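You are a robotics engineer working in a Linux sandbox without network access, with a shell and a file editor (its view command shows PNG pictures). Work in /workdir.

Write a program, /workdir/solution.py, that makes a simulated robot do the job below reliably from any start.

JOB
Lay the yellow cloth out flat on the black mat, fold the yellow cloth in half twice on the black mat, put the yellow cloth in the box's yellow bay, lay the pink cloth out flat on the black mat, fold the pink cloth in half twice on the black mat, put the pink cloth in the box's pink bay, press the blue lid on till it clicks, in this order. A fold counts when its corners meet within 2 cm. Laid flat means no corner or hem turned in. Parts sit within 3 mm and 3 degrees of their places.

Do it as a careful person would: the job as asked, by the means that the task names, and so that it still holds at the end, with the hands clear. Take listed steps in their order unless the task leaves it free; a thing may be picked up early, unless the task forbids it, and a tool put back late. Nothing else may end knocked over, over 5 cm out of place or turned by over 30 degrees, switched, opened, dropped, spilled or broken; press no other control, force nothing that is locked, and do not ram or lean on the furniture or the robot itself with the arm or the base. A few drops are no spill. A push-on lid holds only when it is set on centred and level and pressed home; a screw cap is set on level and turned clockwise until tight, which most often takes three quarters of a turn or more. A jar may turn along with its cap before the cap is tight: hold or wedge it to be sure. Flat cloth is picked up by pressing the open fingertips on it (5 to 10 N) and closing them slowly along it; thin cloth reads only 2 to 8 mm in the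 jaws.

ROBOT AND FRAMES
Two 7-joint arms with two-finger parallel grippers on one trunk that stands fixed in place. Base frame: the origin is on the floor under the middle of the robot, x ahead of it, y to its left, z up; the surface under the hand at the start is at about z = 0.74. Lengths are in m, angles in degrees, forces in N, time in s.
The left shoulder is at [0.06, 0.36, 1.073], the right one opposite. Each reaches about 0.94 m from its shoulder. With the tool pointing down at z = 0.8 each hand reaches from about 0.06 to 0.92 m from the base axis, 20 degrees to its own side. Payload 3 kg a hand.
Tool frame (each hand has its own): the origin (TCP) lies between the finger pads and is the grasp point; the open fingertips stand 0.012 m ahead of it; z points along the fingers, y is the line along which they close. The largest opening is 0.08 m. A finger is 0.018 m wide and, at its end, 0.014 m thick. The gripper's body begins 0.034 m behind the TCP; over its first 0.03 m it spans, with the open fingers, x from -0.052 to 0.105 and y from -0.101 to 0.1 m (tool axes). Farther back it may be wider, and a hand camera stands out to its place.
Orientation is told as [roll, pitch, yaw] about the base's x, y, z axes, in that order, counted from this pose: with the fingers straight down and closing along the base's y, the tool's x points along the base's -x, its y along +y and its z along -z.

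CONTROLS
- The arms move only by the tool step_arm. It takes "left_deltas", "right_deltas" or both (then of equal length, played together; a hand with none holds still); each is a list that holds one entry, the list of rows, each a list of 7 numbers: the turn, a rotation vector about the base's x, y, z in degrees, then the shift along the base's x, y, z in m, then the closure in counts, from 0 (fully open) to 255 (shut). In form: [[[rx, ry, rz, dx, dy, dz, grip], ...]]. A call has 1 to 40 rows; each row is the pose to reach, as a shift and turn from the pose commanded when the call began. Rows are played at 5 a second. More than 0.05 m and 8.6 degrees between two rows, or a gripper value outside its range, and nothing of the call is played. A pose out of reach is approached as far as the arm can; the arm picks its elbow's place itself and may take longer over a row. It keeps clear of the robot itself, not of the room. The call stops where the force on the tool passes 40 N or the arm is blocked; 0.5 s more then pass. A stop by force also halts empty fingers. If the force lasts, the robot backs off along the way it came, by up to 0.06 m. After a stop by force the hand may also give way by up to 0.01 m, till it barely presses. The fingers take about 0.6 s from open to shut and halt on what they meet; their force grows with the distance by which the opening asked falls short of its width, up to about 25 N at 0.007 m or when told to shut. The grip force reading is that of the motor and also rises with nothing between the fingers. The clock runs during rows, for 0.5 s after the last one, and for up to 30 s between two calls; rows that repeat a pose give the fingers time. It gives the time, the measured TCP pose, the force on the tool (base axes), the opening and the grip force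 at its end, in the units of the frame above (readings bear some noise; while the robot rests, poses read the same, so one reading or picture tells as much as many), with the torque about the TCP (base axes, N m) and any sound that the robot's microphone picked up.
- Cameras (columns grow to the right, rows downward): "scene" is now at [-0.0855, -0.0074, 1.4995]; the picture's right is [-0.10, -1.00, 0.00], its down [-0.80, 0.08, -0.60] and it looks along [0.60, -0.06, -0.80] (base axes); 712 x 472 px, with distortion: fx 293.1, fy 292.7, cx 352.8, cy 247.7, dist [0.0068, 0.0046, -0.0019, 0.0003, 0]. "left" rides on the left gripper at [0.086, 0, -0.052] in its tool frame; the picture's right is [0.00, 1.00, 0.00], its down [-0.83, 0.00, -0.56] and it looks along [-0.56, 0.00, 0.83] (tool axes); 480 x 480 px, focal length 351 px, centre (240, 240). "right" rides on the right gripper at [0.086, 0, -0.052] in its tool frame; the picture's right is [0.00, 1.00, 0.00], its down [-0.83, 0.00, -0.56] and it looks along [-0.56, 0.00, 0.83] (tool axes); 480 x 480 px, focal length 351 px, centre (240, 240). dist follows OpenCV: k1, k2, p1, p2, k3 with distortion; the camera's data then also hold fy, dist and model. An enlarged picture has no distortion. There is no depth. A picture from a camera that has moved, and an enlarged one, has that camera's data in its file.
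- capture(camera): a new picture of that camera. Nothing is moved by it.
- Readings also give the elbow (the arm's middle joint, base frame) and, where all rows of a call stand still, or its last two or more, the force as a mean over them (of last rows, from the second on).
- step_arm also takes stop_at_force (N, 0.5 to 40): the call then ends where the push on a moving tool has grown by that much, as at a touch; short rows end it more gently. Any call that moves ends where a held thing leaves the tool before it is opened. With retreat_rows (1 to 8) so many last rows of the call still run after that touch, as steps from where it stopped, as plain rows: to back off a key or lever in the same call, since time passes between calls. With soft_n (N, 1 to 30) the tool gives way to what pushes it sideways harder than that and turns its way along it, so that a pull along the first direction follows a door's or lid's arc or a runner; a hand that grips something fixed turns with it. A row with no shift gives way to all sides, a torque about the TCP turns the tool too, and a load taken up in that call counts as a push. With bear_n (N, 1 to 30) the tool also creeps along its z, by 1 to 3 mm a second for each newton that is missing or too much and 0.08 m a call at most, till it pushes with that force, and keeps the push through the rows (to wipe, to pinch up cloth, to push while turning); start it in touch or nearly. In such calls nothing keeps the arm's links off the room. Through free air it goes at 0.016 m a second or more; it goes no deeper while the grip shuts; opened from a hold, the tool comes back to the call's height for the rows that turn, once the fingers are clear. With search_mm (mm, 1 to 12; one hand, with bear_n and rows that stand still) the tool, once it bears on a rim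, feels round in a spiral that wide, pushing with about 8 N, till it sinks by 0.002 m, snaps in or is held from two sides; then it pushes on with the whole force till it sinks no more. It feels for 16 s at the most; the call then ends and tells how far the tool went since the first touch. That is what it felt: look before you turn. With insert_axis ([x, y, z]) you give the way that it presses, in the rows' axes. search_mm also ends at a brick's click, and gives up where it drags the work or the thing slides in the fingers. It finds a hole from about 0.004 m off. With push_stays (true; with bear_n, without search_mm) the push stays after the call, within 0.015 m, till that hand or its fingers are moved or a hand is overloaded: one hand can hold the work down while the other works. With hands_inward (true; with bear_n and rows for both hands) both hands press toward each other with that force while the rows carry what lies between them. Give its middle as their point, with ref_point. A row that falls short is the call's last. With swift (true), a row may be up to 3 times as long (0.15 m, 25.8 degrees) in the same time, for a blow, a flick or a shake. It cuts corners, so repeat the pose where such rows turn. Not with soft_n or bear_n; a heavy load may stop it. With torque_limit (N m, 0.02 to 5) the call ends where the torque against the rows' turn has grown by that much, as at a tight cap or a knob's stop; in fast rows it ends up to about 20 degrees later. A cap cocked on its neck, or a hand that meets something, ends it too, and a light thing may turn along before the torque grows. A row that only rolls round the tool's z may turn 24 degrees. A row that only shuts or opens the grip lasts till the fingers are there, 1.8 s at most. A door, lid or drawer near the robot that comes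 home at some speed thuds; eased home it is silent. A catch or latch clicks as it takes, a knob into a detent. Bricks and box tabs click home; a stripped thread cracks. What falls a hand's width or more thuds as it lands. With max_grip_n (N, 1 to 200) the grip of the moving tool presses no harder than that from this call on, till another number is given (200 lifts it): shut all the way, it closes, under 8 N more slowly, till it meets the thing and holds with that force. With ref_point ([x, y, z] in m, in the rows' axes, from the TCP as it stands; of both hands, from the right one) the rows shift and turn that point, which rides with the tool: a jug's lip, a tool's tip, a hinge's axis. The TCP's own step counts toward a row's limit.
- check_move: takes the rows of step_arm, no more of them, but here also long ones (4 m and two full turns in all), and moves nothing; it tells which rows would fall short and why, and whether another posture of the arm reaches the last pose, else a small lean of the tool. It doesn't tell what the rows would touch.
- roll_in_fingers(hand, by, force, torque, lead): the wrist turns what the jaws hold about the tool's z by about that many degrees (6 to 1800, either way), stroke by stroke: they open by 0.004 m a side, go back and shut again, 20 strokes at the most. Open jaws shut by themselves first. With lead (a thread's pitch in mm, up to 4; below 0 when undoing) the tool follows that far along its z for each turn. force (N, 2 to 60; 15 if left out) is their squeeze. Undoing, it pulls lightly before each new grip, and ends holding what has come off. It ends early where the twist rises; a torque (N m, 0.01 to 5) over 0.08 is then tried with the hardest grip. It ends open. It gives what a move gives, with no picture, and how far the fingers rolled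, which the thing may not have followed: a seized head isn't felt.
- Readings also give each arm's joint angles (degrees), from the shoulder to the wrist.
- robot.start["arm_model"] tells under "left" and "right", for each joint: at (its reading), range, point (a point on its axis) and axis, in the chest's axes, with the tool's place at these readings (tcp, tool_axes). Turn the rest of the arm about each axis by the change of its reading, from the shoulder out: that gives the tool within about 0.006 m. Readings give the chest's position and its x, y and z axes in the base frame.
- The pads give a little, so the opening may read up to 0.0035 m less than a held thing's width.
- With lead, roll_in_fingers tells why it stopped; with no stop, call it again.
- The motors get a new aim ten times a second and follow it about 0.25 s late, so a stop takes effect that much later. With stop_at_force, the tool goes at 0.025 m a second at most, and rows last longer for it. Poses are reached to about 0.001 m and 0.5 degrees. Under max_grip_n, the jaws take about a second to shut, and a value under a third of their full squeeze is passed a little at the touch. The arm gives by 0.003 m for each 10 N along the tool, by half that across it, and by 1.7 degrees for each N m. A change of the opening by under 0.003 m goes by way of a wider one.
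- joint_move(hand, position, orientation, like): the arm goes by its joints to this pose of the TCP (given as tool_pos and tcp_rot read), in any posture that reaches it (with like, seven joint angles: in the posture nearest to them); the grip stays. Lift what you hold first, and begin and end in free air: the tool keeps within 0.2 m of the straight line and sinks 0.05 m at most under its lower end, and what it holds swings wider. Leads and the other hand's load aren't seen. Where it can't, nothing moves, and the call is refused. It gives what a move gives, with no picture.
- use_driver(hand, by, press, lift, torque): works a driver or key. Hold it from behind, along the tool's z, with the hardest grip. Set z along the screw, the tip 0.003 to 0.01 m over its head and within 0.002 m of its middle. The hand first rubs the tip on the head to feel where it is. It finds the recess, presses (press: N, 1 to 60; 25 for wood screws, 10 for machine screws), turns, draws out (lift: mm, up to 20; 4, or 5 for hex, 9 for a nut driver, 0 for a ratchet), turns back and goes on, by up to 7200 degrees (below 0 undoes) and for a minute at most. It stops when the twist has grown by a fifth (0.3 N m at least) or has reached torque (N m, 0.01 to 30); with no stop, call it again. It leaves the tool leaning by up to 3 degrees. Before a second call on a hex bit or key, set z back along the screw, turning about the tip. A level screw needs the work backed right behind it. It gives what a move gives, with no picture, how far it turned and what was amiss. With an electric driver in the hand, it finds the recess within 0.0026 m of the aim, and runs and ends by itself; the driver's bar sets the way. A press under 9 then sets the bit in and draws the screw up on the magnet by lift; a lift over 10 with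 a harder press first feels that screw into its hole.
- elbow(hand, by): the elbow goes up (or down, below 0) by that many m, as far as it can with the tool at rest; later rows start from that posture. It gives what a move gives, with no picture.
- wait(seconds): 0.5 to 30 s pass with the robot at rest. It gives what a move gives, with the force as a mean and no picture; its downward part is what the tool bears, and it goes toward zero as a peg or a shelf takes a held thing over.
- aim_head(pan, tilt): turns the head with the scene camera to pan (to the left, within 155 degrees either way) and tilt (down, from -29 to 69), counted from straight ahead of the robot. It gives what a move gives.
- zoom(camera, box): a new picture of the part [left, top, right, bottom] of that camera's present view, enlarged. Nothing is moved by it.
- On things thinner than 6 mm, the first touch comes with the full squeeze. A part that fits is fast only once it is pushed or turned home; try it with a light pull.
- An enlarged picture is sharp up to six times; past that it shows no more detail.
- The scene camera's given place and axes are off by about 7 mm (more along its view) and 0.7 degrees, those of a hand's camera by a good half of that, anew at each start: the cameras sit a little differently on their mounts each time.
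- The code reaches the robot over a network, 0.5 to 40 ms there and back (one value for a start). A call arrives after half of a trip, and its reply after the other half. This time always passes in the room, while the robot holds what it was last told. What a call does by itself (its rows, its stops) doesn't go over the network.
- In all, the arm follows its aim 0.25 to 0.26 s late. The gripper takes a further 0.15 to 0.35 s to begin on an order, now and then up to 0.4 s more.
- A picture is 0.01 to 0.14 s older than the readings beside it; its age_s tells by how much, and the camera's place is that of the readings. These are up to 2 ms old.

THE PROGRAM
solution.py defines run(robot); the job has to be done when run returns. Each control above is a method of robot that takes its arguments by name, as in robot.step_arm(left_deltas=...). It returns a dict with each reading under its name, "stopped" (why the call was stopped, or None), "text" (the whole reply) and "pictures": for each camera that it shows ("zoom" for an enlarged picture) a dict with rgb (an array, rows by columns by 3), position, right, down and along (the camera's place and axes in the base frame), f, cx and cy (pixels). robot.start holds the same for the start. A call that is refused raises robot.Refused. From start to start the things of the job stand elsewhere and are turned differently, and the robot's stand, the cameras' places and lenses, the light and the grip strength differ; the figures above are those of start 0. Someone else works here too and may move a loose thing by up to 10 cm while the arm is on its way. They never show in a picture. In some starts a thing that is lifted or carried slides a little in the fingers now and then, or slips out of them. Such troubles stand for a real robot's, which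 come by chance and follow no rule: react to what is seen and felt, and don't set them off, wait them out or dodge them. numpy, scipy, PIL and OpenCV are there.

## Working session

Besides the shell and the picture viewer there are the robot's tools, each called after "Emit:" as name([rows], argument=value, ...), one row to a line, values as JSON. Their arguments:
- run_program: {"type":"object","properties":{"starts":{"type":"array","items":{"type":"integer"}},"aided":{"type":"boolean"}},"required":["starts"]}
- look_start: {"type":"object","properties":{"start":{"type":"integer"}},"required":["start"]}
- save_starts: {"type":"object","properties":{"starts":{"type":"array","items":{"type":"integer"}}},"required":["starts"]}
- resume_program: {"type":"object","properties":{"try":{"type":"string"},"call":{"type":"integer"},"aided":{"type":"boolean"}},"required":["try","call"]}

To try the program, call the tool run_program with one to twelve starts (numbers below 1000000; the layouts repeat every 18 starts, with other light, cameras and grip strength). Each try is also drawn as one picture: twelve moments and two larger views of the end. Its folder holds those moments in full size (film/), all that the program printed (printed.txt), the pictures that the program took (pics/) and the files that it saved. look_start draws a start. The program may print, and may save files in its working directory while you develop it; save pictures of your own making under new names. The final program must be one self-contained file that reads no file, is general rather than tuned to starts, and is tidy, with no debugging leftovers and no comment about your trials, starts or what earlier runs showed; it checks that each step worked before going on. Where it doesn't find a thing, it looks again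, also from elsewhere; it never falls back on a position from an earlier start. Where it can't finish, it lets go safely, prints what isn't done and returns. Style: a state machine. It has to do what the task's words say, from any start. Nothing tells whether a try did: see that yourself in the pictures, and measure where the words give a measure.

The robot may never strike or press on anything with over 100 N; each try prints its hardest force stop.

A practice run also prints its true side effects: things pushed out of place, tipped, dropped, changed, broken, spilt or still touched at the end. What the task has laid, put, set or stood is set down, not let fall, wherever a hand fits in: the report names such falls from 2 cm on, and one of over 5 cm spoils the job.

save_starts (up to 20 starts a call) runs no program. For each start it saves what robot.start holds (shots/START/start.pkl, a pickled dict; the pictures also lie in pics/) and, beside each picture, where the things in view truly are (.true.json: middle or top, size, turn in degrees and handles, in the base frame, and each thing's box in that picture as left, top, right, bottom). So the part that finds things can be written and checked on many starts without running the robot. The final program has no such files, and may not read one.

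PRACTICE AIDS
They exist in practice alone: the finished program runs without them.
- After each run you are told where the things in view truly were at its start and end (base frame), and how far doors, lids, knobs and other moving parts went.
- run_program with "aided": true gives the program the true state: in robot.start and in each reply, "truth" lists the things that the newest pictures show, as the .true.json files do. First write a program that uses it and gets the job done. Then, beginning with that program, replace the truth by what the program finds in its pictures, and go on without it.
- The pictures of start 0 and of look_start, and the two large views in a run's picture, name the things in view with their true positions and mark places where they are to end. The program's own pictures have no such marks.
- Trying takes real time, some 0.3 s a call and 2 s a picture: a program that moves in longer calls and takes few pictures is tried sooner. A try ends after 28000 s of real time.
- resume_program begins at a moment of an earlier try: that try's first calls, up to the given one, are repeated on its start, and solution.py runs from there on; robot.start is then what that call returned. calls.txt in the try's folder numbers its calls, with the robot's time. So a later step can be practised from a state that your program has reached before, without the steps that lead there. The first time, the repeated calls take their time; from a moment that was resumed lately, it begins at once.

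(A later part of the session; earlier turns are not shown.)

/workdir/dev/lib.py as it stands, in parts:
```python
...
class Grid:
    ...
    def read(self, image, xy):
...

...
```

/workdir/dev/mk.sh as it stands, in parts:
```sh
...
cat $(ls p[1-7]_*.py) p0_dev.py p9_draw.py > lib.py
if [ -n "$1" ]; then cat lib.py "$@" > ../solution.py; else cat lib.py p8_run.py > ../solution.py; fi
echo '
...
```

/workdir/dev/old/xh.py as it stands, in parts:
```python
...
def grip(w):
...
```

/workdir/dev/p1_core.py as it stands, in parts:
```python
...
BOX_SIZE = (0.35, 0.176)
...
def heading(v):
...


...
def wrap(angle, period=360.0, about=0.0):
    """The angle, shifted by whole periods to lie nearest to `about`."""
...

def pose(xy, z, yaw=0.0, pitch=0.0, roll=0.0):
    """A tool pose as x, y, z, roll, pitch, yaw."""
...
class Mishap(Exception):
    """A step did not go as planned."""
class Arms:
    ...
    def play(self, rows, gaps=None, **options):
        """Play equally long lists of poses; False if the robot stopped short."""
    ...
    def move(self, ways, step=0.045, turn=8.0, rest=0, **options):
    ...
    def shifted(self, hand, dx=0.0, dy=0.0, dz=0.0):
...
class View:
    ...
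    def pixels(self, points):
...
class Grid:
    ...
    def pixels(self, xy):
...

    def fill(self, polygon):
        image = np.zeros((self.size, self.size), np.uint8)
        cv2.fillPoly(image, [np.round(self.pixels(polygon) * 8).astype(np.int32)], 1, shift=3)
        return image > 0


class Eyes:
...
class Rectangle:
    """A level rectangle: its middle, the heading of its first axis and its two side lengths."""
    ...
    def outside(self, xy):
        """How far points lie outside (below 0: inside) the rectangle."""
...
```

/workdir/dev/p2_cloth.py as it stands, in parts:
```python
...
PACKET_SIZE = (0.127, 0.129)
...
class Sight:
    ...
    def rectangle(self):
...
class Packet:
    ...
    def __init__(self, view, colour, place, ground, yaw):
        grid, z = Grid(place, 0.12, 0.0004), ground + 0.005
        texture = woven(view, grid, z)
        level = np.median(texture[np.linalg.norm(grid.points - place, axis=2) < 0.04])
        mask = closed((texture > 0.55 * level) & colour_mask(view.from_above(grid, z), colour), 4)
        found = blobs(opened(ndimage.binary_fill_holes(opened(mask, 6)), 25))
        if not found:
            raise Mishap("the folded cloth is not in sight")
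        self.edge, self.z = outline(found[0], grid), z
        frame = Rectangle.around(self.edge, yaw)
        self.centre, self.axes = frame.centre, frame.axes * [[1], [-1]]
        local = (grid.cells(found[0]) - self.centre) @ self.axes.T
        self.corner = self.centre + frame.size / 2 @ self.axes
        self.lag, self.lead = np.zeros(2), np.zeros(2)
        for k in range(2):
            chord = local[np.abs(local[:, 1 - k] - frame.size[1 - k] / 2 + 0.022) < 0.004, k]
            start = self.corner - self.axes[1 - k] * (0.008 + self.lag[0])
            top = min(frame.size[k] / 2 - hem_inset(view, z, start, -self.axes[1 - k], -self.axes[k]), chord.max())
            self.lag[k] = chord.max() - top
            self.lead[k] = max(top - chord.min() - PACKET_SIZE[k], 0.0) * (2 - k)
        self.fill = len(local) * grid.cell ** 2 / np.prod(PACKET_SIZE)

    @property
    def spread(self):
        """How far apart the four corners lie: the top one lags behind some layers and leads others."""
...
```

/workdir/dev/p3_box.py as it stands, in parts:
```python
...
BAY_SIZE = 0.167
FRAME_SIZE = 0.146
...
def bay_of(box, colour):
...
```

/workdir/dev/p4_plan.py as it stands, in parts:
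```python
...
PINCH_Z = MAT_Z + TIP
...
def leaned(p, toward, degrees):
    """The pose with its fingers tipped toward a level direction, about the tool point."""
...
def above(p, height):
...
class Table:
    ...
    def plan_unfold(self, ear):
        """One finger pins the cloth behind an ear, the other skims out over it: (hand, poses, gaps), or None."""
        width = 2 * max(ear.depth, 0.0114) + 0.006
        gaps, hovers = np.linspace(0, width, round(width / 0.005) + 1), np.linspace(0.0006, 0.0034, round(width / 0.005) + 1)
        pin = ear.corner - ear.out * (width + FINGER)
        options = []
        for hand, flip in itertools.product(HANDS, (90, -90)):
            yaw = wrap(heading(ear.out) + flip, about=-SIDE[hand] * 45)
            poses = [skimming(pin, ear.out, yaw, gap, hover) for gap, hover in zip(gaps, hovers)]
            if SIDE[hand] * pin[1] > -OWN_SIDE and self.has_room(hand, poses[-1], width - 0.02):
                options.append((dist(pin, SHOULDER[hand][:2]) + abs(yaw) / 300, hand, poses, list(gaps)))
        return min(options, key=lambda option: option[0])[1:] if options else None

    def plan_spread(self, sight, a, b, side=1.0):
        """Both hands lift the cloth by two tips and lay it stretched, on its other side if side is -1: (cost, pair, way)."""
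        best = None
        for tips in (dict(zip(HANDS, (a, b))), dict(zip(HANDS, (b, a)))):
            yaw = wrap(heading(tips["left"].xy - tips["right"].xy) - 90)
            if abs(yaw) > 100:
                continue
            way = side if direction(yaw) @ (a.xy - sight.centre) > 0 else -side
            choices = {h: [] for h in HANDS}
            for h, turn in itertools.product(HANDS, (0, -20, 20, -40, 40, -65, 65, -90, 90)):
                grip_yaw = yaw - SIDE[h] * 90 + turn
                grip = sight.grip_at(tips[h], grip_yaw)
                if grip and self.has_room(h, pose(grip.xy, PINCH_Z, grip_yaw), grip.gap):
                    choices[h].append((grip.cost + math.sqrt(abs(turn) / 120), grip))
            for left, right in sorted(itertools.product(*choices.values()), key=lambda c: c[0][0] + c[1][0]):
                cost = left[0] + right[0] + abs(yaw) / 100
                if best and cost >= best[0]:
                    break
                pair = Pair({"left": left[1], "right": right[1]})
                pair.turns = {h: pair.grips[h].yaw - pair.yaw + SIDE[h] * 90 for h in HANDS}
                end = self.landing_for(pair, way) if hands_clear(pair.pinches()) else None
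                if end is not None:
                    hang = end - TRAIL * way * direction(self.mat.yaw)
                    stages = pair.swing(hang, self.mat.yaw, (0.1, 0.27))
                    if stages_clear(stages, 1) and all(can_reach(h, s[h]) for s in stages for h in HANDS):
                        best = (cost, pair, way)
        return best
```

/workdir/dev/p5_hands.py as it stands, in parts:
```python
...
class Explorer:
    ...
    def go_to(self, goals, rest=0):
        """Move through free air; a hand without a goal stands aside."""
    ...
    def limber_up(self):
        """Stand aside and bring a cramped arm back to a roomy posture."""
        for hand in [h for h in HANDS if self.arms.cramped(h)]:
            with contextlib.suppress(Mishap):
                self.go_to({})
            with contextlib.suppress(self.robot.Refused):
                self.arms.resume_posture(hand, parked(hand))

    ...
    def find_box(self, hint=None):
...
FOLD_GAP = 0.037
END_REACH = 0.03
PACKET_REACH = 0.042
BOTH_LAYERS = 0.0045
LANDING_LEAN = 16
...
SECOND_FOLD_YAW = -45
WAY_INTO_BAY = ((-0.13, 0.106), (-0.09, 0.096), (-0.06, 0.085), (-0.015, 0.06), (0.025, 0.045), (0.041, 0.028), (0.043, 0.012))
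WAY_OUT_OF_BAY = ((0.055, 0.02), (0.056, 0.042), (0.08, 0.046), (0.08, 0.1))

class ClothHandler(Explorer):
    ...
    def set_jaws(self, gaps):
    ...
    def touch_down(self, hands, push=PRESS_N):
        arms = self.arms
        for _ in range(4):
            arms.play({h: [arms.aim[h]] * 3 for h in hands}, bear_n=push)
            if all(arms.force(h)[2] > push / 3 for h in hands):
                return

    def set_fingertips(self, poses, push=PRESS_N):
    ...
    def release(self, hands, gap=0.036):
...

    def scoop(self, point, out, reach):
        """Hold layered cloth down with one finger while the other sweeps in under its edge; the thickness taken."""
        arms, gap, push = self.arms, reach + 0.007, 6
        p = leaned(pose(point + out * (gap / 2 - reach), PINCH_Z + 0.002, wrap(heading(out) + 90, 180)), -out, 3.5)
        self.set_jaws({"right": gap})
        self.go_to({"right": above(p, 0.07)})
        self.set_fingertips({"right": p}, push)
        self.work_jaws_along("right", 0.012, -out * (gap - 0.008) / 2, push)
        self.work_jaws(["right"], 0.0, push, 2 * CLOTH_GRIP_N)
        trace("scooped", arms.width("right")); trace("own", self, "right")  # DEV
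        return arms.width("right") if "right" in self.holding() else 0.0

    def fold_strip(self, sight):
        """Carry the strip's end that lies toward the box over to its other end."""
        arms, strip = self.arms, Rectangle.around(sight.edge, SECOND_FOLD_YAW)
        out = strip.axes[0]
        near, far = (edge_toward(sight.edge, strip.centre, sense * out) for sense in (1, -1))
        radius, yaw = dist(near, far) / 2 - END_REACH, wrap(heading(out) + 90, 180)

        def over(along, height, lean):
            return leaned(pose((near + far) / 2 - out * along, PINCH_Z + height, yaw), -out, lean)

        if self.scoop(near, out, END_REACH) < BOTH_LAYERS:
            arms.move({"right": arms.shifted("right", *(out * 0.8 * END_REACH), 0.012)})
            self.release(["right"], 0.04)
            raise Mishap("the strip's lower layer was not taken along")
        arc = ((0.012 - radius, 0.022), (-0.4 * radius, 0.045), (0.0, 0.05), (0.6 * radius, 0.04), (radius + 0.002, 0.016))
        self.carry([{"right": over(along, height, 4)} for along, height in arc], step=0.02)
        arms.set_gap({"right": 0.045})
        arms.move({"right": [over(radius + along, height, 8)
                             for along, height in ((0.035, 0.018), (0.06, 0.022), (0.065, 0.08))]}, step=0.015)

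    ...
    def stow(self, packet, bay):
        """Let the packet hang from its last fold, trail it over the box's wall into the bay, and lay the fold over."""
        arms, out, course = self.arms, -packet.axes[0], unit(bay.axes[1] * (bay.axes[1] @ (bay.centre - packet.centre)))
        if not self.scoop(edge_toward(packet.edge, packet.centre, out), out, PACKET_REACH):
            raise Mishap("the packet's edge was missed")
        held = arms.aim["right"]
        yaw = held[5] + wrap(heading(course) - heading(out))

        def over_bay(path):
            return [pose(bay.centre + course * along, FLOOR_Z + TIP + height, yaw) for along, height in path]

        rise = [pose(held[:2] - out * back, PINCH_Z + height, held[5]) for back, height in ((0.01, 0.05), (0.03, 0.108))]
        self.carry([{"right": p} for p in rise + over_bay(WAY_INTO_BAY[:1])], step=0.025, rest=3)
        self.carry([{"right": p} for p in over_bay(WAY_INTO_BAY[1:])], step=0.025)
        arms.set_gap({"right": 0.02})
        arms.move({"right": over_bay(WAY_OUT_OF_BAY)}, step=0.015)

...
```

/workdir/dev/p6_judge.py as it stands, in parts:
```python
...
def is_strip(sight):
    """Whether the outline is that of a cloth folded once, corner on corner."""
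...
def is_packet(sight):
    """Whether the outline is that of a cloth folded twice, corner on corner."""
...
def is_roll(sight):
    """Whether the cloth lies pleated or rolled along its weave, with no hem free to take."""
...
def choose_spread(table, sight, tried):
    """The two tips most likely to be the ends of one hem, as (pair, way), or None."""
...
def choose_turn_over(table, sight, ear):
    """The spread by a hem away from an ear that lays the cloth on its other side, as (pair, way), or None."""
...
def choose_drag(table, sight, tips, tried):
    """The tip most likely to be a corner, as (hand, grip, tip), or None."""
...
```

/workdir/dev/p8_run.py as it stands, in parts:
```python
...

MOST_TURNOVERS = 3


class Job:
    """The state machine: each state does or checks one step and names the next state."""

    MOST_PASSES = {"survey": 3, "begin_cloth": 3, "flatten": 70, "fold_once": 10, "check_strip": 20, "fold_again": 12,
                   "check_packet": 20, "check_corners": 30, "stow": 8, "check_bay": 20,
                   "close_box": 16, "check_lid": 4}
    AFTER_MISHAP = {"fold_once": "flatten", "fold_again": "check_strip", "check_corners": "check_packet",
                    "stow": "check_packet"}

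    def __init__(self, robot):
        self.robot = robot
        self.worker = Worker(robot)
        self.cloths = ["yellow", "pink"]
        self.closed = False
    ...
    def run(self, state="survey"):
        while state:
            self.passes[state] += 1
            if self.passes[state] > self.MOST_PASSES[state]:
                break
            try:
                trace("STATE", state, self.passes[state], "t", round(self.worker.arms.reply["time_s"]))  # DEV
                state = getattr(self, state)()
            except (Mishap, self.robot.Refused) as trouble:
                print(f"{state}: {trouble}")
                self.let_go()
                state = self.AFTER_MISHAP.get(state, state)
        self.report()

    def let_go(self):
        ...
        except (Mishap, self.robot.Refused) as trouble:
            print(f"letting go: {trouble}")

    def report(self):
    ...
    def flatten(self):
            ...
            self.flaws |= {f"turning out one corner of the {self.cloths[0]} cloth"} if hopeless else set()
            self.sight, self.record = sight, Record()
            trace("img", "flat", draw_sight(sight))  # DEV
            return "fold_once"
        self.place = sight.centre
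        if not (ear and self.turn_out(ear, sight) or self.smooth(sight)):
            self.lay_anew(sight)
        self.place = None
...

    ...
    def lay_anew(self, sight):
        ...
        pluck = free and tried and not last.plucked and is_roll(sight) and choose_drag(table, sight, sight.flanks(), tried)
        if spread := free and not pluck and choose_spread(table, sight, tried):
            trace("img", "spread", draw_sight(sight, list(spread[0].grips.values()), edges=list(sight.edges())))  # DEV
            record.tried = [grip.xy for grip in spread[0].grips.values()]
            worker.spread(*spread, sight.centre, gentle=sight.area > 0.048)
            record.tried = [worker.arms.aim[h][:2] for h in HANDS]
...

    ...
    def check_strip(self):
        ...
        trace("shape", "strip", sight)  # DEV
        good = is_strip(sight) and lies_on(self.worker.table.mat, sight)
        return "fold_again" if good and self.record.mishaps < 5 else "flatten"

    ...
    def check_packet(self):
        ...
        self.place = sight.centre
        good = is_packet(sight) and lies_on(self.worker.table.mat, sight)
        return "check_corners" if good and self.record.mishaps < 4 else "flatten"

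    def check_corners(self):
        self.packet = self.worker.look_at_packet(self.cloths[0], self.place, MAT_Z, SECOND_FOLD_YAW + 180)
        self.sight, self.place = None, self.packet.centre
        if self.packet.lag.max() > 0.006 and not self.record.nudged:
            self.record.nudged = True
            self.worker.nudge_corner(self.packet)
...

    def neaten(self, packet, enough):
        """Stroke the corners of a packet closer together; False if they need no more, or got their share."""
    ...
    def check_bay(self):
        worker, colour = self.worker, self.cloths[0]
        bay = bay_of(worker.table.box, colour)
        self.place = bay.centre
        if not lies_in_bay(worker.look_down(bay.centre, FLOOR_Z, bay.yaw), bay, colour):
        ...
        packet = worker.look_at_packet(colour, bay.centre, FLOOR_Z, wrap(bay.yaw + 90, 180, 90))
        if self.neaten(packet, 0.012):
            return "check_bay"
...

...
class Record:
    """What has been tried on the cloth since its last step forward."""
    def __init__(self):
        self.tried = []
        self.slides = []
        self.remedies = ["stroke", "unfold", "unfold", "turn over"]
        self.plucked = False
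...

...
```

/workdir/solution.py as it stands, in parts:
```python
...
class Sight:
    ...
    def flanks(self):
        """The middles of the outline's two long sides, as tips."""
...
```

```bash
cd /workdir/dev; cat e63.py; ls -d ../runs/14* ../*/14* 2>/dev/null; sed -n 295,345p p2_cloth.py; cat p3_box.py; cat log.sh
```

```text
def run(robot):
    job = Job(robot); w = job.worker; arms = w.arms; CAP[0] = 640
    todo = [dict(bare=0.008), dict(bare=0.012), dict(bare=0.005), dict(bare=0.008), dict(bare=0.012), dict(bare=0.005)] * 3
    plain = w.scoop
    def scoop(point, out, reach):
        if reach != END_REACH: return plain(point, out, reach)
        kw = todo.pop(0); print("@", kw)
        width = scoop5(w, point, out, reach, **kw)
        if arms.reply["time_s"] > 480: return width
        job.record.mishaps = 9
        return 0.0
    w.scoop = scoop
    job.cloths = ["yellow"]; job.close_box = lambda: None
    job.run()
../runs/140_start102
../runs/140_start102
../runs/141_start102
../runs/141_start102
../runs/141_start104
../runs/141_start104
../shots/14

def corner_belief(angle, bluntness, agreement, shade):
    score = 0.5 - max(abs(angle - 90) - 8, 0) / 12 - (bluntness - 0.001) / 0.0007 + 2.5 * agreement - 2.0 * shade
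    return 1 / (1 + math.exp(-score))


def hem_belief(length, along_chord, along_rim, shade, bulge):
    return float(np.interp(length, [0.10, 0.15, 0.23, 0.275, 0.32], [0.2, 0.55, 1.0, 1.0, 0.0])
                 * np.interp(0.6 * along_chord + 0.4 * along_rim, [-0.5, 0.0, 0.8], [0.0, 0.3, 1.0])
                 * (1 - 0.5 * shade) * np.interp(bulge, [0.02, 0.07], [1.0, 0.0]))


# ---------------------------------------------------------------- seeing the layers of a folded cloth

def woven(view, grid, z):
    """How strongly each place on a map is textured in all directions, as cloth is and print is not."""
    grey = np.log(view.from_above(grid, z).astype(np.float32).sum(2) + 10)
    band = np.clip(cv2.GaussianBlur(grey, (0, 0), 1.0) - cv2.GaussianBlur(grey, (0, 0), 2.5), -0.03, 0.03)
    down, right = np.gradient(band)
    dd, rr, dr = (cv2.GaussianBlur(a, (0, 0), 4) for a in (down * down, right * right, down * right))
    return np.sqrt(np.maximum((dd + rr) / 2 - np.hypot((dd - rr) / 2, dr), 0))


def hem_inset(view, z, corner, along, inward):
    """How far in from one side of a corner the innermost hem runs."""
    a, b = np.meshgrid(np.arange(0.0, 0.024, 0.0004), np.arange(-0.004, 0.055, 0.0004))
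    strength = 0.0
    for slope in np.linspace(-0.36, 0.36, 19):
        points = corner + a[..., None] * along + (b + slope * (a - 0.012))[..., None] * inward
        grey = np.log(view.sample(points, z).astype(np.float32).sum(2) + 10)
        steps = np.subtract(*(ndimage.gaussian_filter1d(grey, blur, axis=0, order=1) for blur in (1.5, 5)))
        low, high = np.percentile(steps, (30, 70), axis=1)
        strength = np.maximum(strength, np.maximum(low, -high))
    peaks = (strength == ndimage.maximum_filter1d(strength, 11)) & (strength > 0.0075)
    return b[peaks, 0].max(initial=0.0)


class Packet:
    """A twice folded cloth, seen from above. Its frame's axes point to the hems at its tail and at its open side."""

    def __init__(self, view, colour, place, ground, yaw):
        grid, z = Grid(place, 0.12, 0.0004), ground + 0.005
        texture = woven(view, grid, z)
        level = np.median(texture[np.linalg.norm(grid.points - place, axis=2) < 0.04])
        mask = closed((texture > 0.55 * level) & colour_mask(view.from_above(grid, z), colour), 4)
        found = blobs(opened(ndimage.binary_fill_holes(opened(mask, 6)), 25))
        if not found:
            raise Mishap("the folded cloth is not in sight")
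        self.edge, self.z = outline(found[0], grid), z
        frame = Rectangle.around(self.edge, yaw)
        self.centre, self.axes = frame.centre, frame.axes * [[1], [-1]]


# ---------------------------------------------------------------- seeing the box and the lid

BAY_PLACE = {"yellow": -0.0875, "pink": 0.0875}
RIM_SIZE = (0.346, 0.172)
BAY_SIZE = 0.167
FRAME_SIZE = 0.146
PLATE_Z = 0.749
HOME_PLATE_Z = 0.783
LID_SIGHT_Z = 0.765


def bay_of(box, colour):
    return Rectangle(box.at([BAY_PLACE[colour], 0.0]), box.yaw, (BAY_SIZE, BAY_SIZE))


def spot_box(view):
    """Roughly where the yellow and the pink frame on the box's floor are, or None."""
    grid, stencil = Grid((0.55, -0.15), 0.55, 0.004), Grid((0, 0), 0.202, 0.004)
    rgb = view.from_above(grid, FLOOR_Z)
    masks = {colour: colour_mask(rgb, colour, 0.6).astype(np.float32) for colour in BAY_PLACE}
    best, found = 0.4, None
    for yaw in range(-180, 180, 5):
        scores = []
        for colour, mask in masks.items():
            beyond = bay_of(Rectangle((0, 0), yaw, BOX_SIZE), colour).outside(stencil.points) + (BAY_SIZE - FRAME_SIZE) / 2
            frame, wall = (beyond < 0) & (beyond > -0.014), (beyond > 0.004) & (beyond < 0.02)
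            scores.append(cv2.filter2D(mask, -1, (frame / frame.sum() - wall / wall.sum()).astype(np.float32)))
        score = np.sqrt(np.prod(np.maximum(scores, 0), 0))
        if score.max() > best:
            best, found = score.max(), Rectangle(grid.cells(score == score.max())[0], yaw, BOX_SIZE)
    trace("spot", float(best))  # DEV
    return found


def spot_lid(view):
    """Roughly where the deep blue lid lies, or None."""
    grid = Grid((0.55, -0.25), 0.55, 0.003)
    hsv = cv2.cvtColor(cv2.GaussianBlur(view.from_above(grid, LID_SIGHT_Z), (5, 5), 0), cv2.COLOR_RGB2HSV_FULL)
    hue = hsv[..., 0] * 360.0 / 256
    for least in (210, 207, 213, 204, 216, 200, 220):
        for blob in blobs(opened(closed((hue > least) & (hue < 245) & (hsv[..., 1] > 60), 1), 5), 4500):
            lid = Rectangle.around(grid.cells(blob))
            if lid.size[0] < lid.size[1]:
                lid = Rectangle(lid.centre, wrap(lid.yaw + 90, 180), lid.size[::-1])
            if np.abs(lid.size - BOX_SIZE).max() < 0.04:
                return Rectangle(lid.centre, lid.yaw, BOX_SIZE)
    return None


def still_there(view, lid):
    """Whether a close view shows the lid's long sides and its far end where they were."""
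    (length, width), offsets = np.array(BOX_SIZE) / 2, np.linspace(-0.016, 0.016, 65)
    sides = [[(x, sense * (width + d)) for d in offsets] for sense in (1, -1) for x in (0.09, 0.11, 0.13)]
    end = [[(length + d, y) for d in offsets] for y in (-0.04, 0.0, 0.04)]
    points = on_plate(lid, sides + end)
    steps = end_of_blue(view.sample(points[..., :2], points[..., 2]).astype(float))
    errors = np.where(steps.max(1) > 0.08, np.abs(offsets[steps.argmax(1)]), 1.0)
    trace("lies_at", steps.max(1), offsets[steps.argmax(1)]); trace("save", "hover", dict(whole=view))  # DEV
    return np.median(errors.reshape(3, 3), axis=1).max() < 0.009


def lies_in_bay(view, bay, colour):
    """Whether a view from above shows a cloth that fills its bay's frame and keeps within the bay's walls."""
    grid = Grid(bay.centre, 0.16, 0.001)
    beyond = bay.outside(grid.points)
    low, high = (colour_mask(view.from_above(grid, z), colour) for z in (FLOOR_Z + 0.006, RIM_Z))
    cloth = [blob for blob in blobs(opened(high, 2), 400) if (blob & (beyond < 0)).any()]
    trace("bay", low[beyond < -0.028].mean(), [beyond[blob].max() for blob in cloth])  # DEV
    return low[beyond < -0.028].mean() > 0.8 and all(beyond[blob].max() < 0.003 for blob in cloth)


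def bright_line(profiles):
    grey = ndimage.gaussian_filter1d(np.log(profiles.sum(2) + 10), 3.0, axis=1)
    return grey - np.maximum(np.roll(grey, 16, 1), np.roll(grey, -16, 1))


def end_of_blue(profiles):
    blueness = np.log(profiles[..., 2] + 10) - np.log(profiles[..., :2].mean(2) + 10)
    return -8 * ndimage.gaussian_filter1d(blueness, 3.0, axis=1, order=1)


def on_plate(p, local):
    """Points on a flat thing at the pose p, from their places along its length and its width."""
    return p[:3] + np.asarray(local, float) @ (tool_axes(p) @ TOOL_DOWN)[:, :2].T


def fit_plate(view, p, size, strength, reaches, level):
    """The pose near p of a rectangle on whose sides `strength` peaks, or None if too little of it shows.

    Three sides do for a rectangle that is known to be level.
    """
    normals = np.array([[1, 0], [0, 1], [-1, 0], [0, -1]])
    for reach in reaches:
        offsets = np.arange(-reach - 0.005, reach + 0.005, 0.00025)
        rays, sides = [], []
        for side, out in enumerate(normals):
            along = np.linspace(-0.44, 0.44, 24) * size[1 - side % 2]
            local = out * (size[side % 2] / 2 + offsets)[None, :, None] + perp(out) * along[:, None, None]
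            rows = [on_plate(p, local + perp(out) * s) for s in (0.0, -0.002, 0.002)]
            profiles = np.mean([view.sample(r[..., :2], r[..., 2]) for r in rows], 0)
            for row, peaks in zip(rows[0][:, 20:-20], strength(profiles)[:, 20:-20]):
                if peaks.max() > 0.02:
                    rays.append(row[np.argmax(peaks)] - view.eye)
                    sides.append(side)
        rays, sides = np.reshape(rays, (-1, 3)), np.array(sides, int)

        def misfit(q):
            axes = tool_axes(q) @ TOOL_DOWN
            eye, ways = (view.eye - q[:3]) @ axes, rays @ axes
            local = eye[:2] - ways[:, :2] * eye[2] / ways[:, 2:]
            beyond = (local * normals[sides]).sum(1) - np.take(size, sides % 2) / 2
            return np.append(beyond / 0.0005, q[3:5] * (10 if level else 0.1))

        for loss in ("soft_l1", "cauchy"):
            p = optimize.least_squares(misfit, p, loss=loss, x_scale=[0.001] * 3 + [0.3] * 3).x
    fitting = np.bincount(sides[np.abs(misfit(p)[:-2]) < 2], minlength=4)
    trace("outline", p, fitting)  # DEV
    return p if sorted(fitting)[1 if level else 0] >= 8 else None


def measure_box(view, guess):
    rim = fit_plate(view, pose(guess.centre, RIM_Z, guess.yaw), RIM_SIZE, bright_line, (0.014, 0.004), level=True)
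    return None if rim is None else Rectangle(view.raised(rim[:2], rim[2], RIM_Z), rim[5], BOX_SIZE)


def measure_lid(view, guess):
    """The pose of the lid's top; it may lean on the box."""
    edge = fit_plate(view, pose(guess.centre, LID_SIGHT_Z, wrap(guess.yaw, 180)), BOX_SIZE, end_of_blue, (0.03, 0.004),
                     level=False)
    if edge is None:
        return None
    leaning = np.linalg.norm(edge[3:5]) > 3
    return pose(edge, edge[2] + 0.003, edge[5], edge[4] * leaning, edge[3] * leaning)
#!/bin/bash
grep -v '^   \. \|^saved\|RESTORE\|^ *\.$\|^ *$\|^spot\|^calib\|^outline\|^span\|^lifted\|^widths+\|^lies_at' $1/printed.txt | sed -E 's/STATE flatten [0-9]+ t/F/; s/STATE //; s/ +area 0\.0([0-9]{3}) \[([0-9. ]+)\] yaw.*fill ([0-9.]+) at.*/a\1/; s/flat\? stray, sides, skew/f?/; s/widths/w/; s/0\.00?//g' | cut -c1-${2:-70} | tr '\n' ';' | tr -s ' ' | cut -c1-${3:-5000}; echo
grep 'STOP\|out of reach' $1/printed.txt | grep -v 'as much as\|has grown\|passed its limit at [1-6] N\|passed its limit at 1.5' | sed 's/the readings are.*//; s/approached as far as the arm can//; s/g[0-9]* //g; s/stopped in//; s/the force on the tool passed its limit//' | cut -c1-230 | head -${4:-6}
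```

```bash
cd /workdir/runs; python3 - <<'E'
import glob,re
for d in sorted(glob.glob('1[0-4]*_start*'))+sorted(glob.glob('0[89]*_start*')):
    try: t=open(d+'/printed.txt').read()
    except: continue
    out=[]
    for l in t.split('\n'):
        m=re.match(r'\s+area (0\.\d+)',l)
        if m: out.append('%d'%round(float(m.group(1))*1000))
        m=re.match(r'\s+(spread|drag|pluck|slide|fetch|flat|stroke|unfold|turnover) \d+',l)
        if m: out.append({'spread':'S','drag':'D','pluck':'P','slide':'l','fetch':'F','flat':'FLAT','stroke':'k','unfold':'u','turnover':'T'}[m.group(1)])
    if out.count('S')>2: print(d,' '.join(out))
E
```

```text
119_start100 D 23 S 24 P 24 S 32 S 47 S 46 S 52 l 62 k 62 l 64 l 64 FLAT 32 19 D 19 D 16 D 34 S 30 S 49 S 50 l 54 l 58 l 60 S 54 l 64 FLAT 31 16 D 27 S 28 S 26 S 22 S 24 S 41 S 53 l 64 k 63 FLAT 31 31 16
119_start101 D 17 P 17 D 22 S 21 S 24 S 36 S 46 S 55 l 65 k 65 64 l 65 l 64 S 52 l 49 S 54 l 62 l 64 k 65 FLAT 32 32 S 34 S 33 S 49 l 52 l 61 l 65 k S 56 l 66 k 65 64 l 65 l 65 S 56 l 64 k l 66 l 66 S 57 l 65 k 65 64 l 66 l 66 S 56 l 65 k 65 l 66 l 66 S 57 l 64 k l 66 l 66 S 56 l 64 k 64 64 l 66 l
137_start102 D 27 S 42 S 58 l 64 FLAT 31 16 D 17 P 23 S 30 S 26 S 50 l 62 k u 62 u 62 T 56 l 56 S 55 l 65 FLAT 32 31 32 S 59 l 65 FLAT 32 31 31 S 54 l 64 FLAT 32 31 31 31 S 56 l 64 FLAT 31 30 31 S 57 l 64 FLAT 31 16
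137_start103 D 18 P 21 S 27 S 46 S 55 l 64 k 64 u 64 u 64 T 52 l 52 S 50 l 50 S 58 l 64 k 64 FLAT 31 31 31 31 S 57 l 58 l 61 k 63 l 65 FLAT 32 31 16 D 25 S 28 S 53 l 54 S 57 l 65 FLAT 32 16
141_start102 D 30 S 38 S 47 S 44 S 48 S 46 S 48 S 45 S 48 S 45 S 49 S 46 S 49 S 45 S 50 S 45 S 49 S 45 S 48 S 45 S 48 S
141_start104 D 24 S 27 S 48 l 58 l 58 S 52 l 61 k u 62 l 63 l 63 S 59 l 66 FLAT 32 32 S 40 S 31 S 55 l 65 k 64 l 65 FLAT 32 32 33 16
081_start19 S 13 P 14 D 37 S 54 l 66 FLAT 60 l 66 FLAT 32 31 16 D 18 P 34 S 40 S 58 l 66 FLAT 32 30 S 42 S 58 l 66 FLAT 62 k 63 l 67 FLAT 32 28 S 38 S 59 l 67 FLAT 33 29 S 29 S 29 S 44 S 60 l 67 FLAT 67 FLAT 67 FLAT 33 30 S 35 S 59 l 67 FLAT 32
081_start25 D 18 S 22 S 27 S 56 l 63 l 64 l 64 S 56 l 66 FLAT 32 18 D 15 D 23 S 23 S 22 S 17 P 29 S 18 S 20 D 35 S 35 S 33 S 32 S 32 S 33 S 31 S 33 S 33 S 54 l 55 l 62 k 64 64 63 l 66 65 S 57 l 56 S 58 l 67 FLAT 32 18 D 22 P 14 D 34 S 30 S 27 S 32 S
```

```bash
cd /workdir/runs/137_start103; ls | head -20; ls pics | wc -l; ls pics | sed -n 1,12p; sed -n 100,112p calls.txt | cut -c1-300; cat pics/$(ls pics | grep json | sed -n 10p); du -sh /workdir/runs; df -h /workdir | tail -1; cat /workdir/dev/p9_draw.py
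```

```text
01_box.pkl
02_drag.jpg
02_sight.pkl
03_pluck.jpg
03_sight.pkl
04_sight.pkl
04_spread.jpg
05_sight.pkl
05_spread.jpg
06_sight.pkl
06_spread.jpg
07_sight.pkl
07_slide.jpg
08_sight.pkl
08_stroke.jpg
09_sight.pkl
09_unfold.jpg
10_sight.pkl
10_unfold.jpg
11_sight.pkl
0
100 127.9 s step_arm
101 129.9 s step_arm
102 131.5 s step_arm
103 132.6 s step_arm
104 133.9 s step_arm
105 135.0 s step_arm
106 136.1 s step_arm
107 138.4 s step_arm
108 139.9 s step_arm
109 141.0 s step_arm
110 143.2 s step_arm
111 146.2 s step_arm
112 147.7 s step_arm
4.0G	/workdir/runs
/dev/vda        252G  5.7G   76G   7% /


def draw_sight(sight, marks=(), centre=None, half=0.2, cell=0.0008, edges=(), gap=None):
    grid = Grid(sight.centre if centre is None else centre, half, cell)
    v = sight.views[1]
    im = v.from_above(grid, MAT_Z + 0.005).copy()
    at = lambda t, d=0.0: grid.pixels(v.raised(t.xy + t.out * d, MAT_Z + t.height, MAT_Z + 0.005))
    for i, t in enumerate(sight.tips):
        p, q = at(t), at(t, 0.02)
        col = (0, 255, 0) if t.belief > 0.5 else (0, 200, 255)
        cv2.line(im, tuple((p + (q - p) * 0.15).astype(int)), tuple((p + (q - p) * 0.5).astype(int)), col, 1)
        cv2.putText(im, "%d" % min(99, t.belief * 100), tuple((q + [-9, 5]).astype(int)), 0, 0.5, col, 1, cv2.LINE_AA)
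    for k, (val, a, b) in enumerate(sorted(edges, key=lambda e: -e[0])[:2]):
        col = [(0, 0, 255), (255, 255, 255)][k]
        cv2.line(im, tuple(at(a).astype(int)), tuple(at(b).astype(int)), col, 1, cv2.LINE_AA)
        cv2.putText(im, "%d" % (val * 100), tuple(((at(a) + at(b)) / 2).astype(int)), 0, 0.7, col, 2, cv2.LINE_AA)
    for m in marks:
        for k in (1, -1):
            q = Rectangle(m.xy + k * direction(m.yaw + 90) * ((m.gap if gap is None else gap) / 2 + 0.007), m.yaw, (0.018, 0.014))
            cv2.polylines(im, [grid.pixels(q.corners()).astype(np.int32)], True, (255, 0, 0) if m.pressed else (255, 0, 255), 1, cv2.LINE_AA)
    cv2.putText(im, "%d" % (sight.area * 1e4), (5, grid.size - 8), 0, 0.8, (0, 255, 255), 2, cv2.LINE_AA)
    return im

def draw_packet(view, p, z):
    g = Grid(p.centre, 0.1, 0.0004); im = view.from_above(g, z + 0.005).copy()
    r = Rectangle.around(p.edge, heading(p.axes[0])); c = p.centre + r.size / 2 @ p.axes
    cv2.line(im, (10, 490), (60, 490), (0, 255, 0), 3)
    cv2.putText(im, "lag %.0f %.0f lead %.0f %.0f sp %.0f f%.2f" % (*(p.lag * 1000), *(p.lead * 1000), p.spread * 1000, p.fill), (5, 475), 0, 0.6, (255, 255, 255), 2)
    return imls: cannot access 'pics': No such file or directory
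ls: cannot access 'pics': No such file or directory
ls: cannot access 'pics': No such file or directory
cat: pics/: No such file or directory
```

```bash
cd /workdir/runs; for d in 137_start103 141_start104 141_start102; do echo $d; ls $d | grep -v '^[0-9]*_'; done; ls -d */pics | tail -5; for d in $(ls -d */pics | tail -3); do ls $d | wc -l; done; head -c 1500 137_start103/printed.txt
```

```text
137_start103
calls.txt
film.png
printed.txt
solution.py
141_start104
calls.txt
film
film.png
pics
printed.txt
solution.py
141_start102
calls.txt
film
film.png
pics
printed.txt
solution.py
138_start102/pics
139_start102/pics
140_start102/pics
141_start102/pics
141_start104/pics
18
456
554
STATE survey 1 t 0
   . t=2.0 r1 L [0.451, 0.481, 1.081] [0, 0, 0] F[1, -1, 1] w0.0802 g0 e[0.0, 0.36, 1.39] j-2 R [0.452, -0.478, 1.077] [0, 0, 0] F[0, 0, 1] w0.0801 g0 e[-0.01, -0.41, 1.39] j-12 {'swift': True} 
   . t=4.3 r6 L [0.535, 0.235, 1.053] [3, -2, -90] F[0, 0, 0] w0.0802 g0 e[0.09, 0.36, 1.4] j1 R [0.534, -0.109, 1.052] [-3, -2, 90] F[0, 1, 0] w0.0801 g0 e[0.12, -0.33, 1.39] j-0 {'swift': True} 
   . t=6.7 r9 L [0.569, 0.18, 1.037] [-24, 31, 0] F[-1, -1, 1] w0.0802 g0 e[0.22, 0.33, 1.36] j29 R [0.568, -0.057, 1.036] [25, 32, 0] F[0, 0, 0] w0.0801 g0 e[0.23, -0.27, 1.34] j39 {'swift': True} 
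calib mat [ 0.5446  0.0705 -0.0021  0.3084] rms 0.21 [100, 100, 100, 100, 100] [-2.2, 9.9, -7.3, 2.9, -4.6, -2.4, -0.2, 1.6, 0.8, -6.0, 1.3, 4.8, 3.7, 0.0, 9.9, 0.4, -7.3, -4.1]
   . t=9.5 r13 L [0.449, 0.482, 1.08] [0, 0, 0] F[0, 0, 0] w0.0802 g0 e[-0.0, 0.37, 1.39] j-6 R [0.449, -0.481, 1.081] [0, 0, 0] F[0, 0, 0] w0.0801 g0 e[-0.02, -0.43, 1.38] j-16 {'swift': True} 
spot 0.6979
   . t=12.6 r17 L [0.45, 0.481, 1.081] [0, 0, 0] F[0, 0, 0] w0.0802 g0 e[-0.0, 0.37, 1.39] j-6 R [0.601, -0.206, 1.048] [0, 34, 0] F[1, 0, -1] w0.0801 g0 e[0.26, -0.28, 1.32] j14 {'swift': True} 
spot 0.8854
saved 01_box real 21
outline [0.5538, -0.2037, 0.778, 0.3714, -0.0081, -0.1917] [24, 24, 24, 5]
RESTORE {'error': {'scene': [-0.0022, 0.00994, -0.00726, 0.00292, -0.00456, -0.00235], 'left': [-0.00019, 0.00157, 0.00076, -0.00598, 0.00129, 0.00475], 'right': [0.00368, 4e-05, 0.00995, 0.00042, -0.0
```

```bash
cd /workdir/dev; mkdir -p old/v10; cp p*.py old/v10/; python3 - <<'E'
import re
def sub(f, a, b):
    t=open(f).read(); assert t.count(a)==1,(f,a,t.count(a)); open(f,'w').write(t.replace(a,b))
f='p5_hands.py'
sub(f,'END_REACH = 0.03\n','END_REACH = 0.033\n')
sub(f,'BOTH_LAYERS = 0.0045','BOTH_LAYERS = 0.0038')
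sub(f,'''    def scoop(self, point, out, reach):
        """Hold layered cloth down with one finger while the other sweeps in under its edge; the thickness taken."""
        arms, gap, push = self.arms, reach + 0.007, 6
        p = leaned(pose(point + out * (gap / 2 - reach), PINCH_Z + 0.002, wrap(heading(out) + 90, 180)), -out, 3.5)
        self.set_jaws({"right": gap})
        self.go_to({"right": above(p, 0.07)})
        self.set_fingertips({"right": p}, push)
''','''    def scoop(self, point, out, reach, lean, bare=0.0):
        """Hold layered cloth down with one finger while the other sweeps in under its edge; the thickness taken.

        With `bare`, the holding finger first draws the top layer back so far, so that the lower one stands out.
        """
        arms, gap, push = self.arms, reach + 0.007, 6
        level = pose(point + out * (gap / 2 - reach), PINCH_Z + 0.002, wrap(heading(out) + 90, 180))
        first = level + [*(out * bare), 0.001, 0, 0, 0] if bare else leaned(level, -out, lean)
        self.set_jaws({"right": gap})
        self.go_to({"right": above(first, 0.07)})
        self.set_fingertips({"right": first}, push / 2 if bare else push)
        if bare:
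            level[2] = arms.aim["right"][2]
            arms.move({"right": [level] * 2}, step=0.004, bear_n=push / 2)
            arms.play({"right": [leaned(above(level, -0.001), -out, lean)] * 3}, bear_n=push)
''')
sub(f,'''self.scoop(near, out, END_REACH) < BOTH_LAYERS:
            arms.move({"right": arms.shifted("right", *(out * 0.8 * END_REACH), 0.012)})
            self.release(["right"], 0.04)
            raise Mishap("the strip's lower layer was not taken along")''','''(taken := self.scoop(near, out, END_REACH, lean=2.8, bare=0.006)) < BOTH_LAYERS:
            arms.move({"right": arms.shifted("right", *(out * 0.45 * END_REACH), 0.012)})
            self.release(["right"], 0.04)
            raise Mishap(f"only {1000 * taken:.1f} mm in the jaws, so the strip's lower layer was not taken along")''')
sub(f,'out, PACKET_REACH):','out, PACKET_REACH, lean=3.5):')
f='p2_cloth.py'
sub(f,'        self.fill = len(local) * grid.cell ** 2 / np.prod(PACKET_SIZE)\n','')
sub('p9_draw.py',' f%.2f" % (*(p.lag * 1000), *(p.lead * 1000), p.spread * 1000, p.fill)','" % (*(p.lag * 1000), *(p.lead * 1000), p.spread * 1000)')
f='p8_run.py'
sub(f,'''"flatten": 70, "fold_once": 10, "check_strip": 20, "fold_again": 12,
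                   "check_packet": 20, "check_corners": 30, "stow": 8, "check_bay": 20,
                   "close_box": 16, "check_lid": 4}''','''"flatten": 110, "fold_once": 14, "check_strip": 36,
                   "fold_again": 28, "check_packet": 24, "check_corners": 40, "stow": 10, "check_bay": 24,
                   "close_box": 16, "check_lid": 4}''')
sub(f,'''        if spread := free and not pluck and choose_spread(table, sight, tried):
''','''        areas = last.areas + [sight.area]
        stalled = len(areas) > 4 and max(areas[-4:]) < max(areas[:-4]) + 0.004
        if spread := free and not pluck and not stalled and choose_spread(table, sight, tried):
''')
sub(f,'''            record.tried = [grip.xy for grip in spread[0].grips.values()]
''','''            record.tried, record.areas = [grip.xy for grip in spread[0].grips.values()], areas
''')
sub(f,'''        self.tried = []
''','''        self.tried = []
        self.areas = []
''')
sub(f,'''        bay = bay_of(worker.table.box, colour)
''','''        with contextlib.suppress(Mishap):
            worker.table.box = worker.find_box(worker.table.box)
        bay = bay_of(worker.table.box, colour)
''')
sub(f,'''                print(f"{state}: {trouble}")
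''','''                self.tell(f"trouble in {state}: {trouble}")
''')
sub(f,'''            print(f"letting go: {trouble}")
''','''            self.tell(f"trouble in letting go: {trouble}")

    def tell(self, news):
        print(f"{self.worker.arms.reply['time_s']:7.1f} s  {news}")
''')
sub(f,'''            self.sight, self.record = sight, Record()
''','''            self.sight, self.record = sight, Record()
            self.tell(f"the {self.cloths[0]} cloth is laid out, {extent(sight)}")
''')
sub(f,'''        self.place = sight.centre
        if not (ear and''','''        self.place = sight.centre
        self.tell(f"the {self.cloths[0]} cloth is not flat yet, it covers {1e4 * sight.area:.0f} cm2")
        if not (ear and''')
sub(f,'''        good = is_strip(sight) and''','''        self.tell(f"after the first fold it is {extent(sight)}")
        good = is_strip(sight) and''')
sub(f,'''        good = is_packet(sight) and''','''        self.tell(f"after the second fold it is {extent(sight)}")
        good = is_packet(sight) and''')
sub(f,'''        self.sight, self.place = None, self.packet.centre
''','''        self.sight, self.place = None, self.packet.centre
        self.tell(f"on the mat its corners lie within {1000 * self.packet.spread:.0f} mm")
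''')
sub(f,'''        if self.neaten(packet, 0.012):''','''        self.tell(f"in the bay its corners lie within {1000 * packet.spread:.0f} mm")
        if self.neaten(packet, 0.012):''')
sub(f,'''MOST_TURNOVERS = 3

''','''MOST_TURNOVERS = 3


def extent(sight):
    return "{:.0f} by {:.0f} mm".format(*(1000 * sight.rectangle.size))

''')
E
cat > fin.sh <<'E'
#!/bin/bash
cd /workdir/dev
cat p1_core.py p2_cloth.py p3_box.py p4_plan.py p5_hands.py p6_judge.py p8_run.py | grep -v '# DEV$' > ../solution.py
python3 -m py_compile ../solution.py && ! grep -n 'trace\|DEV\|draw_' ../solution.py
E
chmod +x fin.sh; ./fin.sh; wc ../solution.py; python3 -m pyflakes ../solution.py 2>&1 | head; python3 - <<'E'
import ast,re,collections
t=open('/workdir/solution.py').read(); tree=ast.parse(t)
names=set()
for n in ast.walk(tree):
    if isinstance(n,(ast.FunctionDef,ast.ClassDef)): names.add(n.name)
    if isinstance(n,ast.Name) and isinstance(n.ctx,ast.Store): names.add(n.id)
    if isinstance(n,ast.Attribute) and isinstance(n.ctx,ast.Store): names.add(n.attr)
    if isinstance(n,ast.alias): names.add(n.asname or n.name)
    if isinstance(n,ast.arg): names.add(n.arg)
c=collections.Counter(re.findall(r'\w+',t))
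print([n for n in names if c[n]<2])
print([(i+1,len(l)) for i,l in enumerate(t.split('\n')) if len(l)>120])
E
```

```text
  2159  11952 101873 ../solution.py
python3.13: No module named pyflakes
['fill']
[(878, 123), (1219, 125), (1230, 125), (1398, 127), (1627, 123), (1660, 121), (1857, 121), (1951, 121), (2009, 123), (2031, 123)]
```

```bash
cd /workdir/dev; python3 - <<'E'
def sub(f, a, b):
    t=open(f).read(); assert t.count(a)==1,(f,a,t.count(a)); open(f,'w').write(t.replace(a,b))
sub('p1_core.py','''
    def fill(self, polygon):
        image = np.zeros((self.size, self.size), np.uint8)
        cv2.fillPoly(image, [np.round(self.pixels(polygon) * 8).astype(np.int32)], 1, shift=3)
        return image > 0
''','')
sub('p3_box.py','''            beyond = bay_of(Rectangle((0, 0), yaw, BOX_SIZE), colour).outside(stencil.points) + (BAY_SIZE - FRAME_SIZE) / 2
''','''            bay = bay_of(Rectangle((0, 0), yaw, BOX_SIZE), colour)
            beyond = bay.outside(stencil.points) + (BAY_SIZE - FRAME_SIZE) / 2
''')
sub('p4_plan.py','''        gaps, hovers = np.linspace(0, width, round(width / 0.005) + 1), np.linspace(0.0006, 0.0034, round(width / 0.005) + 1)
''','''        count = round(width / 0.005) + 1
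        gaps, hovers = np.linspace(0, width, count), np.linspace(0.0006, 0.0034, count)
''')
sub('p4_plan.py','''        """Both hands lift the cloth by two tips and lay it stretched, on its other side if side is -1: (cost, pair, way)."""''','''        """Both hands lift the cloth by two tips and lay it out, turned over if side is -1: (cost, pair, way)."""''')
sub('p5_hands.py','''            arms.play({h: [arms.aim[h]] * 3 for h in hands}, bear_n=push)
''','''            arms.play({h: [arms.aim[h]] * 3 for h in hands}, bear_n=push)
''')
sub('p5_hands.py','''(0.025, 0.045), (0.041, 0.028), (0.043, 0.012))''','''(0.025, 0.045), (0.041, 0.028),
                (0.043, 0.012))''')
E
./fin.sh; awk 'length>120 {print NR": "$0}' ../solution.py
```

```text
1625:         arc = ((0.012 - radius, 0.022), (-0.4 * radius, 0.045), (0.0, 0.05), (0.6 * radius, 0.04), (radius + 0.002, 0.016))
1658:         rise = [pose(held[:2] - out * back, PINCH_Z + height, held[5]) for back, height in ((0.01, 0.05), (0.03, 0.108))]
1855:     options = [(value * (0.35 if was_tried(a, tried) and was_tried(b, tried) else 1.0), a, b) for value, a, b in options]
1949:         undone = sorted(self.flaws) + [f"folding the {colour} cloth and putting it in its bay" for colour in self.cloths]
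2007:             if remedy == "turn over" and self.turnovers < MOST_TURNOVERS and (plan := choose_turn_over(table, sight, ear)):
2029:         pluck = free and tried and not last.plucked and is_roll(sight) and choose_drag(table, sight, sight.flanks(), tried)
```

```bash
cd /workdir/dev; python3 - <<'E'
def sub(f, a, b):
    t=open(f).read(); assert t.count(a)==1,(f,a,t.count(a)); open(f,'w').write(t.replace(a,b))
sub('p5_hands.py','''(0.6 * radius, 0.04), (radius + 0.002, 0.016))''','''(0.6 * radius, 0.04),
               (radius + 0.002, 0.016))''')
sub('p5_hands.py','''held[5]) for back, height in ((0.01''','''held[5])
                for back, height in ((0.01''')
sub('p6_judge.py','''else 1.0), a, b) for value, a, b in options]''','''else 1.0), a, b)
               for value, a, b in options]''')
sub('p8_run.py','''        undone = sorted(self.flaws) + [f"folding''','''        undone = sorted(self.flaws)
        undone += [f"folding''')
sub('p8_run.py','''            if remedy == "turn over" and self.turnovers < MOST_TURNOVERS and (plan := choose_turn_over(table, sight, ear)):
''','''            if (remedy == "turn over" and self.turnovers < MOST_TURNOVERS
                    and (plan := choose_turn_over(table, sight, ear))):
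''')
sub('p8_run.py','''        pluck = free and tried and not last.plucked and is_roll(sight) and choose_drag(table, sight, sight.flanks(), tried)
''','''        rolled = free and tried and not last.plucked and is_roll(sight)
        pluck = rolled and choose_drag(table, sight, sight.flanks(), tried)
''')
E
./fin.sh; awk 'length>120 {print NR": "$0}' ../solution.py; cp ../solution.py old/final_a.py
```

```text
(no output)
```

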